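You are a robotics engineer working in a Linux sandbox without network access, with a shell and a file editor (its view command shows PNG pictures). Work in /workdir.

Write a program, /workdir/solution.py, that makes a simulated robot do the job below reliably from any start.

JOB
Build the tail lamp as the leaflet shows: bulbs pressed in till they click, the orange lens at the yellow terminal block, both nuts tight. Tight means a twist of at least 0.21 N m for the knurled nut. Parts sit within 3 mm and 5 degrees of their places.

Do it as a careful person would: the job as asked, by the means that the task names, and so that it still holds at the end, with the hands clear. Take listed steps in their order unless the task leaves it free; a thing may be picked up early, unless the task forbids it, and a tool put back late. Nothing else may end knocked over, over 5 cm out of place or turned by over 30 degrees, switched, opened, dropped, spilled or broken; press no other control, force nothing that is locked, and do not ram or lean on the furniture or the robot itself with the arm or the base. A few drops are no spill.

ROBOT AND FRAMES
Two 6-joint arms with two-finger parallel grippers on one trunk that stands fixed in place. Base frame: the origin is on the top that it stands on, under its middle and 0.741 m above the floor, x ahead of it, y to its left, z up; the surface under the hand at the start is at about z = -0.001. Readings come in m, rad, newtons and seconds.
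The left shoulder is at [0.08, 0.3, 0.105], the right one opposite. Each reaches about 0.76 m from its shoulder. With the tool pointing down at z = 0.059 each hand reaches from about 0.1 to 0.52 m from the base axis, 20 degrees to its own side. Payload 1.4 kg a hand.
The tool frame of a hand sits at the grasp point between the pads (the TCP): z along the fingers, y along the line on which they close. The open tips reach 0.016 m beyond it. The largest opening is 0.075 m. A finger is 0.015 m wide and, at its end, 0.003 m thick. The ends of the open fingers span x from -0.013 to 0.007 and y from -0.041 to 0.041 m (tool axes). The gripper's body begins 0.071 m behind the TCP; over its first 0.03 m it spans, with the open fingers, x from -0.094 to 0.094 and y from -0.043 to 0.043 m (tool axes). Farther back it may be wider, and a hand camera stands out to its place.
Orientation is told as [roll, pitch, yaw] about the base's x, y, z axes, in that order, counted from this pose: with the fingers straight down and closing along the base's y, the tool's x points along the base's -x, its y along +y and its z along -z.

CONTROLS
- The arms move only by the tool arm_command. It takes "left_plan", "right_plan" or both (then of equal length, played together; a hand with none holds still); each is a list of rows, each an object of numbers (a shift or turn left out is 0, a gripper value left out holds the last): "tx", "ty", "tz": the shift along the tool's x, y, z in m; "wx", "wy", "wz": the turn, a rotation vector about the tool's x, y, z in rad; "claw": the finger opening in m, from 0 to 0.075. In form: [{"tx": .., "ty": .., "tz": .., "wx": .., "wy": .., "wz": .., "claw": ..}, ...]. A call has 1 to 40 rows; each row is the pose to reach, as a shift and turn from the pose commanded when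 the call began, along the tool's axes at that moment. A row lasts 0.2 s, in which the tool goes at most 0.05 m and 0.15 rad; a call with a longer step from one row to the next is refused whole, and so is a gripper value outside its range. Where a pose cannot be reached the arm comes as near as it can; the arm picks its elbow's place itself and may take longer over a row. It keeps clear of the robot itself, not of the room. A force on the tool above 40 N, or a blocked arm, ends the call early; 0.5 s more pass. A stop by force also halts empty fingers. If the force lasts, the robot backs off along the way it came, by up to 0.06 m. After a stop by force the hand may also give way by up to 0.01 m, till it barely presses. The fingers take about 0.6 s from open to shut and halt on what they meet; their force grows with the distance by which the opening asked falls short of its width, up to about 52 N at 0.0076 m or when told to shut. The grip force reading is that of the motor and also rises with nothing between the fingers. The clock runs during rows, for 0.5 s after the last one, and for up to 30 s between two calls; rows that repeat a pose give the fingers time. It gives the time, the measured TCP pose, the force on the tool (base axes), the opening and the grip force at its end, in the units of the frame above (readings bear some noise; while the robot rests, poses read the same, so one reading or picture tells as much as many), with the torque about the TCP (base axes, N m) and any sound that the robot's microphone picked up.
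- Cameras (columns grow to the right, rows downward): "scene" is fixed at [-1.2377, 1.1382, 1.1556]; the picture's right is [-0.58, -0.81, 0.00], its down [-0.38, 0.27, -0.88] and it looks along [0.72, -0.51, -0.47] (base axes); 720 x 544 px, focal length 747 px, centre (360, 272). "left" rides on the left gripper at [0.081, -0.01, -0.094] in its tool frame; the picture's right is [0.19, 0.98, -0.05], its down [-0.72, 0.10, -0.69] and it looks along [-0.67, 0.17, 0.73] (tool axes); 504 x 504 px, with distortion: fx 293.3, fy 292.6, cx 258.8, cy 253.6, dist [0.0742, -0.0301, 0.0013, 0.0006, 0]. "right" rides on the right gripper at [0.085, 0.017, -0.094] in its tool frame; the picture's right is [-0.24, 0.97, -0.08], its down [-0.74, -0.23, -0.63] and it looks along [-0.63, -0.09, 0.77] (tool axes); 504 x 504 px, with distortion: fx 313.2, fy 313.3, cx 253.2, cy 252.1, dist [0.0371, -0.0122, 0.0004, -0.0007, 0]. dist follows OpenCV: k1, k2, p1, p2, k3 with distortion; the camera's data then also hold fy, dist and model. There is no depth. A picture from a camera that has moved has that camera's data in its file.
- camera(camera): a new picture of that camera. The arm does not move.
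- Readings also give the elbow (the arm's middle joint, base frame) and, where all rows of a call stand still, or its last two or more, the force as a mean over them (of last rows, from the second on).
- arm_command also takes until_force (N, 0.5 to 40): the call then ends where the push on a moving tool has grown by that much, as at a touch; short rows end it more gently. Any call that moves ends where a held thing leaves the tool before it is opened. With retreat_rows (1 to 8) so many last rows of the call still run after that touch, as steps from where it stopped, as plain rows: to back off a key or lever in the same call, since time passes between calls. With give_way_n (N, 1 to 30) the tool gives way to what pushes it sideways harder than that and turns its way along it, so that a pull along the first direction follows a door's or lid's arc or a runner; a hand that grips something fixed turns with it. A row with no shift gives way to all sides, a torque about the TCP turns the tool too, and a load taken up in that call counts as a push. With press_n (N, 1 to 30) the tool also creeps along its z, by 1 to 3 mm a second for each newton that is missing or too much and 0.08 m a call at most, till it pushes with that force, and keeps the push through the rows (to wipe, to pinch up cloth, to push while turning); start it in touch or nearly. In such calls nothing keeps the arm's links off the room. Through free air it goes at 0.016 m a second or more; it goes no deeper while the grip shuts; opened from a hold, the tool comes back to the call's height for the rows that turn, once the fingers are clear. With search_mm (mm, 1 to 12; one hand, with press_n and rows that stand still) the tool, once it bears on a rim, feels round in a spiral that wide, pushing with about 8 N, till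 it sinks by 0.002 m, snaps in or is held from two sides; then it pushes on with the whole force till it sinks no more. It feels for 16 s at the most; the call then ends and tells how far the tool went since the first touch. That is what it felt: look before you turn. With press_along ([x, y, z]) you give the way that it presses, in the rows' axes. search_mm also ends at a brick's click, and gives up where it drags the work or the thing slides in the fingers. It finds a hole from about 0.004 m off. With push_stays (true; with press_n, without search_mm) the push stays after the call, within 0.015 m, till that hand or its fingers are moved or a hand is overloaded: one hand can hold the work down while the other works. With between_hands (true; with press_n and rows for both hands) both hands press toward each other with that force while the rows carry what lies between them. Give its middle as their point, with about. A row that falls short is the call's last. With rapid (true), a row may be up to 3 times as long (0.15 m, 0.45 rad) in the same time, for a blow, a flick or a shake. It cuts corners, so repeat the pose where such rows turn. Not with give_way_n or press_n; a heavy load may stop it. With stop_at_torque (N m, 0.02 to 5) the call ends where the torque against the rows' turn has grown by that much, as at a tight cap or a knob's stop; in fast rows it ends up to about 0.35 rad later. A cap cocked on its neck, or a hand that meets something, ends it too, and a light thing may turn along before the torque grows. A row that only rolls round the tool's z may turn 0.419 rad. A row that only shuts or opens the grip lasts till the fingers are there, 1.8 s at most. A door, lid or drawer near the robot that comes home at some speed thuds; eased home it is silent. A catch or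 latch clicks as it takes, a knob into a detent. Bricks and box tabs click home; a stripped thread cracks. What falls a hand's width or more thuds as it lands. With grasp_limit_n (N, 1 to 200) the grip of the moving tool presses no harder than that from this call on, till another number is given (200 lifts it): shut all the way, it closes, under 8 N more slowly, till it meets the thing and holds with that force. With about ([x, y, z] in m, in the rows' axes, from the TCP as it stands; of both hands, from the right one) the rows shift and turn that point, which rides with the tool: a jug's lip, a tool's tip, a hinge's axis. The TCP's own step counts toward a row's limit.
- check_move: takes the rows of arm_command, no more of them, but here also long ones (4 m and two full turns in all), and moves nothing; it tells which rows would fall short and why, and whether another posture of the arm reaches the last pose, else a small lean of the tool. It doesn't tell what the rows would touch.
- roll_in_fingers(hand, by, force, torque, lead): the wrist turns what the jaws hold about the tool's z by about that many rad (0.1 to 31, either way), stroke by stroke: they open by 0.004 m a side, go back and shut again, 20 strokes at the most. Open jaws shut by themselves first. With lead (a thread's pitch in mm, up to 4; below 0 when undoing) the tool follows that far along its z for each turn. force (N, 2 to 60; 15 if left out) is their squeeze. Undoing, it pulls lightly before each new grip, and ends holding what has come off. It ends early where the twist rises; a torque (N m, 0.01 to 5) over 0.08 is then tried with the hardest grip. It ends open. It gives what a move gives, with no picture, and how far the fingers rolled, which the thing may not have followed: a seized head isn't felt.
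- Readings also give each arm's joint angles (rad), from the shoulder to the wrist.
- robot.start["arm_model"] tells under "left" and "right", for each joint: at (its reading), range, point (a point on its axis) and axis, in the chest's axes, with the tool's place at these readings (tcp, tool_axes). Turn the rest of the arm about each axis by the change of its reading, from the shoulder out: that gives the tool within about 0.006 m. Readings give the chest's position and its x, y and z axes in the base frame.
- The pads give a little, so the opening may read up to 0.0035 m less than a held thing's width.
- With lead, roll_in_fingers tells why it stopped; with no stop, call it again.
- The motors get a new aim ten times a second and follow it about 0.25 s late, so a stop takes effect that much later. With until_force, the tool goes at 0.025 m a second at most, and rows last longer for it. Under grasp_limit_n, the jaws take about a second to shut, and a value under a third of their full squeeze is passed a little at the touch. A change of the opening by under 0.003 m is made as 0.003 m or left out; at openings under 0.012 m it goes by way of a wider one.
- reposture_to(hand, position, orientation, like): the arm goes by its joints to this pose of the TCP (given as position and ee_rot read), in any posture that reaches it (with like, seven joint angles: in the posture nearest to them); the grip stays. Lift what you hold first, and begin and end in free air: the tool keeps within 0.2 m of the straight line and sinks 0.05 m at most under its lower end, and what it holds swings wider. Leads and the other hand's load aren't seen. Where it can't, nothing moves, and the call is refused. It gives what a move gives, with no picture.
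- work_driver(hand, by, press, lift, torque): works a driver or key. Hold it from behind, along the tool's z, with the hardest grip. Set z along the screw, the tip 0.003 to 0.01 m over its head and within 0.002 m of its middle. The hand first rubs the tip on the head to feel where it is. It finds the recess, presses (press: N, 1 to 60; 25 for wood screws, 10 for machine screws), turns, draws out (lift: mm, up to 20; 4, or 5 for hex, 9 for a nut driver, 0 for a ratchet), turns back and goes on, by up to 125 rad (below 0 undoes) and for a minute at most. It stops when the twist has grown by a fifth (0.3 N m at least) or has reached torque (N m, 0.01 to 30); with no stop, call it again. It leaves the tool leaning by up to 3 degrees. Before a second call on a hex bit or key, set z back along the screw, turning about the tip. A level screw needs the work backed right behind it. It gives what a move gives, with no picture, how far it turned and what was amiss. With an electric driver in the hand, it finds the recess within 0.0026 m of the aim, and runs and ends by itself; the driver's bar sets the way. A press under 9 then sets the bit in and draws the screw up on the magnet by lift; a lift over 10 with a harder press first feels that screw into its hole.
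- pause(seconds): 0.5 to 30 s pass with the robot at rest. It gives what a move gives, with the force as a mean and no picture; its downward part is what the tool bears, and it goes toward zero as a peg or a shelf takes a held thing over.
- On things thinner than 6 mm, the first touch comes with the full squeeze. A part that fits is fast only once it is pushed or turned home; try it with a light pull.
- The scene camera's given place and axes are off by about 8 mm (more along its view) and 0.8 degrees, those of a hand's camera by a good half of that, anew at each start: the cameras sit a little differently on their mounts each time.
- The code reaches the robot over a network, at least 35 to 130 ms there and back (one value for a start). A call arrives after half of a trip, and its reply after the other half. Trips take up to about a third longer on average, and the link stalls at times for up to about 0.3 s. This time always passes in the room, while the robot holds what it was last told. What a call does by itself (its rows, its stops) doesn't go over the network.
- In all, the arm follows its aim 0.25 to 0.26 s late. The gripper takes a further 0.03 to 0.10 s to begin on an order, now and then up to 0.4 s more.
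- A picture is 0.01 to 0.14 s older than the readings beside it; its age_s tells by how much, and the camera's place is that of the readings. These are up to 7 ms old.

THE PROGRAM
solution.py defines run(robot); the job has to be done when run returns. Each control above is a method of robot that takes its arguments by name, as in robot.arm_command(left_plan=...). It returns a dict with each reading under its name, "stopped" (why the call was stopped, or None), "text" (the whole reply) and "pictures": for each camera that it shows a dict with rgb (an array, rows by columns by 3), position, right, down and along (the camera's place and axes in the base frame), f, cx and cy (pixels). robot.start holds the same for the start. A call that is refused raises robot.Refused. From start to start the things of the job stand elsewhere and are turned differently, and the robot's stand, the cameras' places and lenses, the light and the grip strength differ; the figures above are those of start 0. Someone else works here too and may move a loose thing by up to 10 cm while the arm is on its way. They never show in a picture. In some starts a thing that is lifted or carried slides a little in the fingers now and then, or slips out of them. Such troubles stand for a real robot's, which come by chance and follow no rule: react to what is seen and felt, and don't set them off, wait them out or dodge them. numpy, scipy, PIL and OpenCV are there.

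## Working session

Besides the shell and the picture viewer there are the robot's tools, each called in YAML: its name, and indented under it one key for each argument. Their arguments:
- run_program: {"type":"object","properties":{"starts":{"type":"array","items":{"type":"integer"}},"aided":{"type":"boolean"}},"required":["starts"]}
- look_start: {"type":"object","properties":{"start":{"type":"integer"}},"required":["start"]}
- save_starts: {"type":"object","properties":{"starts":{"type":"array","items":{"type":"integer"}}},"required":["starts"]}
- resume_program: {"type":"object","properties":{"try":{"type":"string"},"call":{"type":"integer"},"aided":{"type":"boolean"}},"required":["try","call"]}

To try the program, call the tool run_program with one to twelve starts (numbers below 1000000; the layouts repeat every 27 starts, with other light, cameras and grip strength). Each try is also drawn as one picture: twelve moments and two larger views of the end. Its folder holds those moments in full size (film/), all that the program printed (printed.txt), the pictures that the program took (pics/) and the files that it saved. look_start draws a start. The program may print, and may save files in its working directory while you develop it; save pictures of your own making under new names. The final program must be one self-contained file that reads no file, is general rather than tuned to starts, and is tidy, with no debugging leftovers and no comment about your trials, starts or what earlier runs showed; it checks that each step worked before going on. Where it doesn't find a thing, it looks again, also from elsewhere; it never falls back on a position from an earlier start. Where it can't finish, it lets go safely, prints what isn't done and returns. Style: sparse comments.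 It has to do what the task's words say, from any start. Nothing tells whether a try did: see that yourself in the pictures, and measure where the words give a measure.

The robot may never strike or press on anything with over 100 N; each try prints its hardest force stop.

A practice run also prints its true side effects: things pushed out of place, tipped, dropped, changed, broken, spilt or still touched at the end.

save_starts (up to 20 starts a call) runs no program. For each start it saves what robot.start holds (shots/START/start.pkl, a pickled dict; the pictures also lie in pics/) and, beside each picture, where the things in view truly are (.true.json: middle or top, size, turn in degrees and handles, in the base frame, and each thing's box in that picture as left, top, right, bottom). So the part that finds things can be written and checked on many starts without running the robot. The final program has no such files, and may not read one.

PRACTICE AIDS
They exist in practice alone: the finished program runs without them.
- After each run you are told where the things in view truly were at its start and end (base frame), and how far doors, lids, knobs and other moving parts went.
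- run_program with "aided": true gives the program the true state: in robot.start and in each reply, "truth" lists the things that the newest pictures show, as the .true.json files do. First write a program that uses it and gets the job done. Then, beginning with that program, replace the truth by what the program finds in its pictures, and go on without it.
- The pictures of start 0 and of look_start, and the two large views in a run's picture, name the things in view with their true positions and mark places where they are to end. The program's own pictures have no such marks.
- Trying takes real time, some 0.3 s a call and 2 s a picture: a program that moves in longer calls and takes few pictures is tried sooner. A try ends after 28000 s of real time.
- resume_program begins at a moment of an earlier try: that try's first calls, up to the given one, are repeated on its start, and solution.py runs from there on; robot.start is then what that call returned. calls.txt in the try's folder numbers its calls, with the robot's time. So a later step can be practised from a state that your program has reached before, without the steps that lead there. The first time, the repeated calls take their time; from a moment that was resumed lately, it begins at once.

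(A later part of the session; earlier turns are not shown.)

View /workdir/runs/031_start26/side.jpg

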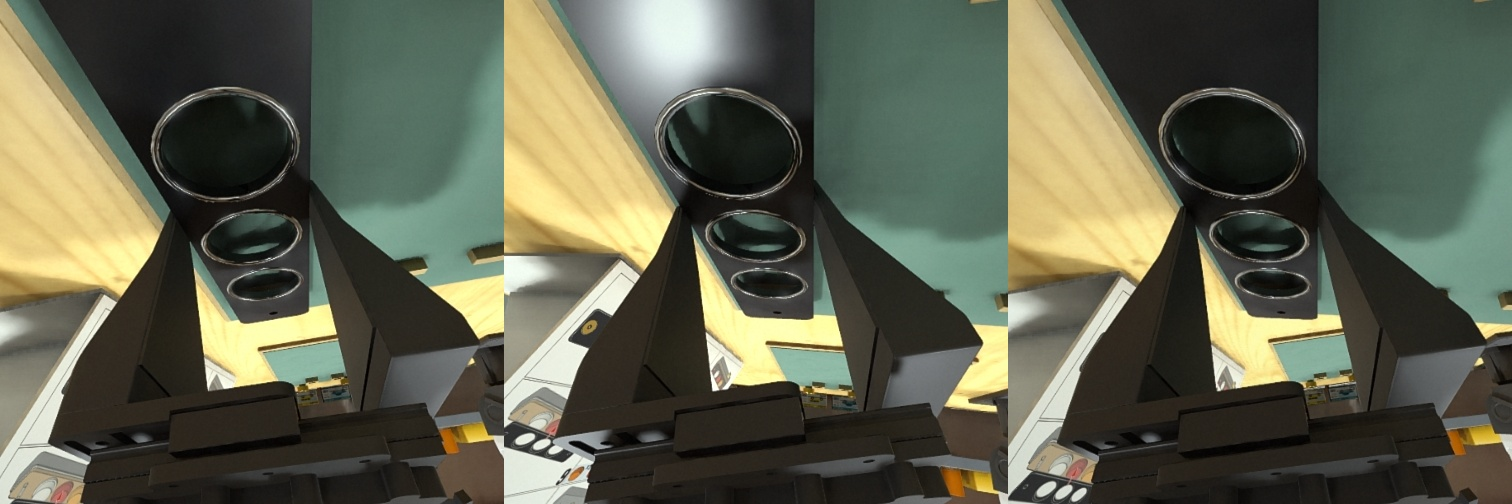

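```bash
cd /workdir && wc -l src/*.py dev/*.py
```

```text
   109 src/a_geom.py
   257 src/b_shapes.py
   256 src/c_arm.py
   322 src/d_vision.py
   372 src/e_cell.py
   168 src/f_survey.py
   177 src/g_hands.py
   197 src/h_job.py
    69 dev/base0.py
    40 dev/dbg.py
    93 dev/hooks.py
    13 dev/lib.py
    12 dev/plot.py
    11 dev/r_cal.py
    23 dev/r_cal2.py
    18 dev/r_cal3.py
    12 dev/r_p1.py
    16 dev/r_p2.py
     8 dev/r_p3.py
    20 dev/r_p4.py
     4 dev/r_p5.py
    14 dev/r_x.py
    22 dev/stats.py
     9 dev/t1.py
    32 dev/t10.py
    37 dev/t11.py
    20 dev/t12.py
    23 dev/t13.py
    28 dev/t14.py
    32 dev/t15.py
    22 dev/t16.py
    18 dev/t17.py
     7 dev/t18.py
    51 dev/t2.py
    26 dev/t20.py
    13 dev/t21.py
    14 dev/t22.py
    17 dev/t23.py
    17 dev/t24.py
    10 dev/t25.py
     5 dev/t26.py
    25 dev/t27.py
    34 dev/t28.py
    34 dev/t3.py
     9 dev/t30.py
    17 dev/t31.py
    14 dev/t32.py
    50 dev/t4.py
    22 dev/t5.py
    64 dev/t6.py
     9 dev/t7.py
     8 dev/t8.py
    21 dev/t9.py
    63 dev/vis0.py
  2984 total
```

```bash
cd /workdir && cat src/a_geom.py src/c_arm.py
```

```text
"""Builds the tail lamp: reflector, bulbs, gasket, lenses, bezel, nuts.

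The arms first calibrate themselves against the housing. From then on every part is located by
fitting its outline to the hand cameras' pictures: where it lies, in the hand, and in its seat.
"""
import itertools

import cv2
import numpy as np
from numpy.linalg import inv, norm
from scipy.linalg import block_diag
from scipy.optimize import least_squares
from scipy.spatial.transform import Rotation

cv2.setNumThreads(1)
RNG = np.random.default_rng(0)
MM = 0.001
X, Y, Z = np.eye(3)
FINGERS_DOWN = np.diag([-1.0, 1.0, -1.0])


class Setback(Exception):
    """A step went wrong in a way that another attempt may mend."""


class Lost(Setback):
    """A part is not where, or not as, it was thought to be."""

    def __init__(self, thing, how):
        super().__init__(f'the {thing.name} {how}')
        self.thing = thing


# ---------------------------------------------------------------- geometry

def turn(v):
    return Rotation.from_rotvec(v).as_matrix()


def about(axis, angle):
    return turn(np.multiply.outer(angle, axis))


def turn_of(R):
    return Rotation.from_matrix(R[..., :3, :3]).as_rotvec()


def unit(v):
    return v / (norm(v, axis=-1, keepdims=True) + 1e-12)


def between(a, b):
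    return np.arccos(np.clip((unit(a) * unit(b)).sum(-1), -1, 1))


def swing(a, b):
    """The shortest turn that takes direction a to direction b."""
    return turn(unit(np.cross(a, b + 1e-7 * (X + Y))) * np.asarray(between(a, b))[..., None])


def pose(p=np.zeros(3), R=np.eye(3)):
    p = np.asarray(p, float)
    T = np.zeros(np.broadcast_shapes(p.shape[:-1], R.shape[:-2]) + (4, 4))
    T[..., :3, :3], T[..., :3, 3], T[..., 3, 3] = R, p, 1
    return T


def put(T, P):
    P = np.asarray(P, float)
    if P.ndim == 1:
        return T[..., :3, :3] @ P + T[..., :3, 3]
    return P @ np.swapaxes(T[..., :3, :3], -1, -2) + T[..., None, :3, 3]


def twist(x, pivot):
    """The motion that shifts the pivot by x[:3] and turns about it by x[3:]."""
    R = turn(x[..., 3:])
    return pose(pivot + x[..., :3] - R @ pivot, R)


def twist_of(T, pivot):
    return np.concatenate([put(T, pivot) - pivot, turn_of(T)], -1)


def shifted(T, d):
    return pose(d) @ T


def line(A, B, step=0.01):
    """Poses on the straight way from A to B, without A."""
    x = twist_of(B @ inv(A), A[:3, 3])
    n = int(max(norm(x[:3]), 0.2 * norm(x[3:])) / step) + 1
    return twist(np.outer(np.arange(1, n + 1) / n, x), A[:3, 3]) @ A


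def grid(*axes):
    return np.stack(np.meshgrid(*axes, indexing='ij'), -1).reshape(-1, len(axes))


def ring(r, z, n=8):
    a = np.arange(n) * 2 * np.pi / n
    return np.c_[r * np.cos(a), r * np.sin(a), np.full(n, z)]


def to_segment(P, a, b):
    u = np.clip(((P - a) * (b - a)).sum(-1) / ((b - a) ** 2).sum(-1), 0, 1)
    return norm(P - a - u[..., None] * (b - a), axis=-1)


# ---------------------------------------------------------------- one arm

class Arm:
    """Kinematics and motion. Joint angles are as the motors read them; poses are the calibrated ones."""
    JOINTS = [0, 1, 3, 4, 5, 6]
    SQUARE = np.array([0, 0, 1, 1, 1, 0]) * np.pi / 2
    ELBOW_NEARLY_STRAIGHT = 0.42
    STIFFNESS = np.array([80, 80, 80, 10, 10, 10])  # N m per rad
    DRAG = np.array([4.5, 3.5, 2.8, 5.5, 7, 6.5]) * 1e-3  # rad
    DRAG_UNDER_WEIGHT = np.array([0, 1.06, 1.1, 2.1, 8.3, 0]) * 1e-3  # rad per N m
    SCATTER = 0.002
    SAG = np.array([0, 0.7, 1.5, 4.1, 5.5, 0]) * 1e-3  # rad per N m that the motors don't see
    PLAY_UNDER_WEIGHT = np.array([0, 4.5, 0, 1.9, 2.6, 0]) * 1e-3
    PLAY = np.array([2.8, 0.7, 0.2, 0.4, 0.9, 1.0]) * 1e-3

    def __init__(self, robot, side):
        self.robot, self.side = robot, side
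        start = robot.start
        model = start['arm_model'][side]
        self.limits = np.array(model['range'])[self.JOINTS]
        self.limits[2, 0] = self.ELBOW_NEARLY_STRAIGHT
        self.measure_links(model, np.array(start['chest position']))
        self.read(start)
        self.aim, self.play, self.bias = self.q.copy(), np.zeros(6), np.zeros(6)
        self.mount = inv(self.reading) @ View(start['pictures'][side]).T
        self.stand, self.offset, self.trim = np.eye(4), np.zeros(6), np.eye(4)
        self.mask_margin = 14
        self.held = self.grip = None
        self.clicked = False

    def measure_links(self, model, chest):
        T, points, axes = np.eye(4), [], []
        for j, angle in zip(self.JOINTS, self.SQUARE):
            point, axis = model['point'][j] + chest, unit(np.array(model['axis'][j]))
            points.append(put(T, point))
            axes.append(T[:3, :3] @ axis)
            T = T @ twist(np.r_[0, 0, 0, axis * (angle - model['at'][j])], point)
        self.points, self.axes = np.array(points), np.round(axes)
        self.home = pose(put(T, model['tcp'] + chest), FINGERS_DOWN)
        self.points[4] = self.points[5] = [points[5][0], points[5][1], points[4][2]]
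        self.base = self.points[0] * [1, 1, 0]

    def links(self, q):
        T, frames = np.eye(4), []
        for j in range(6):
            R = about(self.axes[j], q[..., j] - self.SQUARE[j])
            T = T @ pose(self.points[j] - R @ self.points[j], R)
            frames.append(T)
        return frames

    def forward(self, q):
        return self.links(q)[5] @ self.home

    def jacobian(self, q, point):
        frames = self.links(q)
        axes = np.array([T[:3, :3] @ a for T, a in zip(frames, self.axes)])
        points = np.array([put(T, p) for T, p in zip(frames, self.points)])
        return np.vstack([np.cross(axes, point - points).T, axes.T])

    def inverse(self, T):
        M = T @ inv(self.home)
        shoulder, elbow, wrist, hub = (complex(p[0], -p[2]) for p in self.points[1:5] - self.base)
        w = put(M, self.points[4]) - self.base
        heading = np.arctan2(w[..., 1], w[..., 0])
        R = about(Z, -heading) @ M[..., :3, :3]
        pitch = np.arctan2(R[..., 0, 2], R[..., 2, 2])
        goal = np.hypot(w[..., 0], w[..., 1]) - 1j * w[..., 2] - (hub - wrist) * np.exp(1j * pitch) - shoulder
        upper, fore = elbow - shoulder, wrist - elbow
        cosine = (abs(goal) ** 2 - abs(upper) ** 2 - abs(fore) ** 2) / (2 * abs(upper * fore))
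        bend = np.arccos(np.clip(cosine, -1, 1)) - np.angle(fore / upper)
        lean = np.angle(goal / (upper + fore * np.exp(1j * bend)))
        angles = [heading, lean, bend, pitch - lean - bend, -np.arcsin(np.clip(R[..., 1, 2], -1, 1)),
                  np.arctan2(R[..., 1, 0], R[..., 1, 1])]
        return np.stack(angles, -1) * self.axes.sum(1) + self.SQUARE

    def weight(self, q):
        frames = self.links(q)
        P = [put(T, p) for T, p in zip(frames, self.points)]
        masses = [(0, P[0]), (1.3, (P[1] + P[2]) / 2), (1.0, (P[2] + P[3]) / 2), (0.45, (P[3] + P[4]) / 2),
                  (0.4, P[5]), (0.8, put(frames[5] @ self.home, [-0.04, 0, -0.1]))]
        moments = [np.cross(sum(m * (at - P[j]) for m, at in masses[j:]), -9.81 * Z) for j in range(6)]
        return np.stack([(T[..., :3, :3] @ a * M).sum(-1) for T, a, M in zip(frames, self.axes, moments)], -1)

    def friction(self, q):
        """How far each joint trails its aim."""
        return self.DRAG + self.DRAG_UNDER_WEIGHT * np.abs(self.weight(q))

    def burden(self, q):
        """How far the joints' aims have to lead to bear what is held."""
        if self.held is None:
            return np.zeros(6)
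        J = self.jacobian(q + self.offset, (self.tool_at(q) @ self.grip)[:3, 3])
        return J[2] * WEIGHT.get(self.held.kind, 0) / self.STIFFNESS

    def sag(self, q):
        torque = self.weight(q)
        return self.SAG * torque + self.PLAY_UNDER_WEIGHT * np.tanh(torque / 0.1)

    def tool_at(self, q):
        return self.trim @ self.stand @ self.forward(q + self.offset + self.sag(q))

    def joints_for(self, T):
        q = self.inverse(inv(self.trim @ self.stand) @ T) - self.offset
        return q - self.sag(q)

    @property
    def tool(self):
        return self.tool_at(self.q + self.play)

    def leeway(self, q):
        """The least room that a joint has to its end."""
        return np.minimum(q - self.limits[:, 0], self.limits[:, 1] - q).min(-1)

    def feasible(self, q, margin=0.02):
        return np.clip(q, self.limits[:, 0] + margin, self.limits[:, 1] - margin)

    def balls(self, q, gap):
        """Centres and radii of balls that stand for the hand and the arm; the camera's comes first."""
        frames = [self.trim @ self.stand @ T for T in self.links(q + self.offset + self.sag(q))]
        hand = np.vstack([[*put(self.mount, -0.013 * Z), 0.019], hand_balls(gap)])
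        shoulder, elbow, wrist, hub = self.points[1:5]
        steps = np.linspace(0, 1, 6)[:, None]
        arm = [put(frames[1], shoulder + steps * (elbow - shoulder)),
               put(frames[2], wrist + steps * (elbow - wrist) * X), put(frames[3], [hub + 0.06 * X, wrist + 0.04 * X])]
        centres = np.concatenate([put(frames[5] @ self.home, hand[:, :3])] + arm, -2)
        return centres, np.r_[hand[:, 3], np.full(14, 0.042)]

    def read(self, reply):
        value = lambda name: np.array(reply[f'{self.side}_{name}'], float)
        self.reading = pose(value('position'), Rotation.from_euler('xyz', value('ee_rot')).as_matrix() @ FINGERS_DOWN)
        self.q = self.inverse(self.reading)
        self.gap, self.force = float(value('finger_gap')), value('contact_force')

    def note(self, reply):
        self.read(reply)
        self.clicked |= any(sound in str(reply.get('heard')) for sound in ('snap', 'click'))
        if self.held:
            self.held.T = self.tool @ self.grip
        return reply

    def rows(self, aims):
        relative = inv(self.forward(self.aim)) @ self.forward(np.array(aims))
        turns = turn_of(relative)
        for before, v in zip(turns, turns[1:]):
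            if norm(v - before) > np.pi:
                v -= 2 * np.pi * unit(v)
        keys = ('tx', 'ty', 'tz', 'wx', 'wy', 'wz')
        return [dict(zip(keys, row)) for row in np.c_[relative[:, :3, 3], turns].round(7).tolist()]

    def command(self, rows, **options):
        return self.note(self.robot.arm_command(**{self.side + '_plan': rows}, **options))

    def send(self, aims, claw=None, **options):
        """Runs the joint aims as rows, and tells whether all of them were carried out."""
        for first in range(0, len(aims), 40):
            part = aims[first:first + 40]
            rows = [row if claw is None else dict(row, claw=float(claw)) for row in self.rows(part)]
            reply = self.command(rows, **options)
            if reply['stopped'] or 'out of reach' in reply['text']:
                self.aim = self.q.copy()
                return False
            self.aim = np.array(part[-1])
            self.play = -self.PLAY * np.tanh((self.aim - self.q) / 0.003)
        return True

    def paced(self, way, speed):
        """Joint waypoints spaced out into rows that start and end gently."""
        way = np.vstack([self.q, way])
        dense = np.vstack([np.linspace(a, b, 8, endpoint=False) for a, b in zip(way, way[1:])] + [way[-1]])
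        T = self.forward(dense)
        effort = np.maximum(norm(np.diff(T[:, :3, 3], axis=0), axis=1) / (0.2 * speed),
                            norm(turn_of(inv(T[:-1]) @ T[1:]), axis=1) / 0.1)
        effort = np.r_[0, np.cumsum(effort + 1e-9)]
        count = int(effort[-1]) + 3
        pace = np.minimum(np.minimum(np.arange(count), np.arange(count)[::-1]) + 1, 3)
        marks = np.cumsum(pace) / pace.sum() * effort[-1]
        return np.array([np.interp(marks, effort, dense[:, j]) for j in range(6)]).T

    def follow(self, way, speed=0.15, **options):
        return self.trace(self.paced(way, speed), **options)

    def trace(self, path, claw=None, free=True, **options):
        """Moves through postures, one a row, each joint's aim leading by what its friction takes."""
        lead, aims = np.zeros(6), []
        for before, q, band in zip(np.vstack([self.q, path]), path, self.friction(path)):
            lead = np.clip(lead + 2 * (q - before), -band, band)
            aims.append(q + lead + self.bias)
        slack = int(np.abs(self.aim - aims[0]).max() / 0.04)
        done = self.send(list(np.linspace(self.aim, aims[0], slack + 2)[1:-1]) + aims, claw, **options)
        if done and free:
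            off = self.q + self.bias - self.aim
            self.bias -= 0.35 * np.where(np.abs(lead) >= band, self.q - path[-1], off - np.clip(off, -band, band))
        return done

    def glide(self, T, speed=0.06, **options):
        way = self.joints_for(line(self.tool, T))
        if self.leeway(way[-1]) < 0:
            raise Setback('a pose is out of reach')
        return self.follow(way, speed, **options)

    def rise(self, by):
        self.follow(self.feasible(self.joints_for(line(self.tool, shifted(self.tool, by * Z)))), 0.04)

    def press(self, force, point, T=None, steps=3):
        """Bears on what the hand touches at the point with a force that grows to the given one, going to T if given."""
        lead = self.jacobian(self.q + self.offset, point)[:3].T @ force / self.STIFFNESS
        if T is not None:
            lead += self.joints_for(T) - self.q
        lead += np.clip(lead, -self.friction(self.q), self.friction(self.q))
        return self.send(np.linspace(self.aim, self.q + self.bias + lead, steps + 1)[1:])

    def relax(self):
        self.send(np.linspace(self.aim, self.q + self.bias, int(np.abs(self.aim - self.q).max() / 0.02) + 2)[1:])

    def miss(self, T, points, tolerance):
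        """How far points that ride with the tool are from where T has them, in tolerances, and its Jacobian.

        The tolerances are: sideways, in height, and in angle.
        """
        across, height, angle = tolerance
        now = put(self.tool, points)
        jacobians = [self.jacobian(self.q + self.offset, p) for p in now]
        W = np.diag(1 / np.array([across, across, height] * len(now) + [angle] * 3))
        return (W @ np.r_[(put(T, points) - now).ravel(), turn_of(T @ inv(self.tool))],
                W @ np.vstack([J[:3] for J in jacobians] + [jacobians[0][3:]]))

    def error(self, T, points, tolerance):
        return norm(self.miss(T, points, tolerance)[0].reshape(-1, 3), axis=1).max()

    def settle(self, T, points, tolerance, tries=12, free=True):
        """Nudges as few joints as will do, till the points are within the tolerance."""
        extra = np.zeros(6)
        for _ in range(tries):
            if self.error(T, points, tolerance) < 1:
                return True
            miss, J = self.miss(T, points, tolerance)
            options = []
            for use in itertools.islice(itertools.product((0, 1), repeat=6), 1, None):
                A = J * use
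                step = np.linalg.solve(A.T @ A + 200 * np.eye(6), A.T @ miss)
                options.append((-((A @ step - miss) ** 2).sum() - 0.4 * ((A * self.SCATTER) ** 2).sum(), step))
            step, before = best_of(options, 1)[0], self.q
            way = np.sign(step)
            lead = way * (self.friction(before) - 0.5 * self.SCATTER) + np.where(extra * way > 0, extra, 0)
            self.send([before + self.bias + step + lead])
            moved = self.q - before
            stuck = (way != 0) & (moved * way < 0.0008)
            extra = np.clip(np.where(stuck, extra + 0.0015 * way, 0), -0.006, 0.006)
            if free:
                self.bias -= np.where(stuck | (way == 0), 0, 0.2 * (moved - step))
        return self.error(T, points, tolerance) < 1

    def fingers(self, gap, force=200):
        self.command([dict(claw=float(np.clip(gap, 0, 0.075)))] * 2, grasp_limit_n=force)
```

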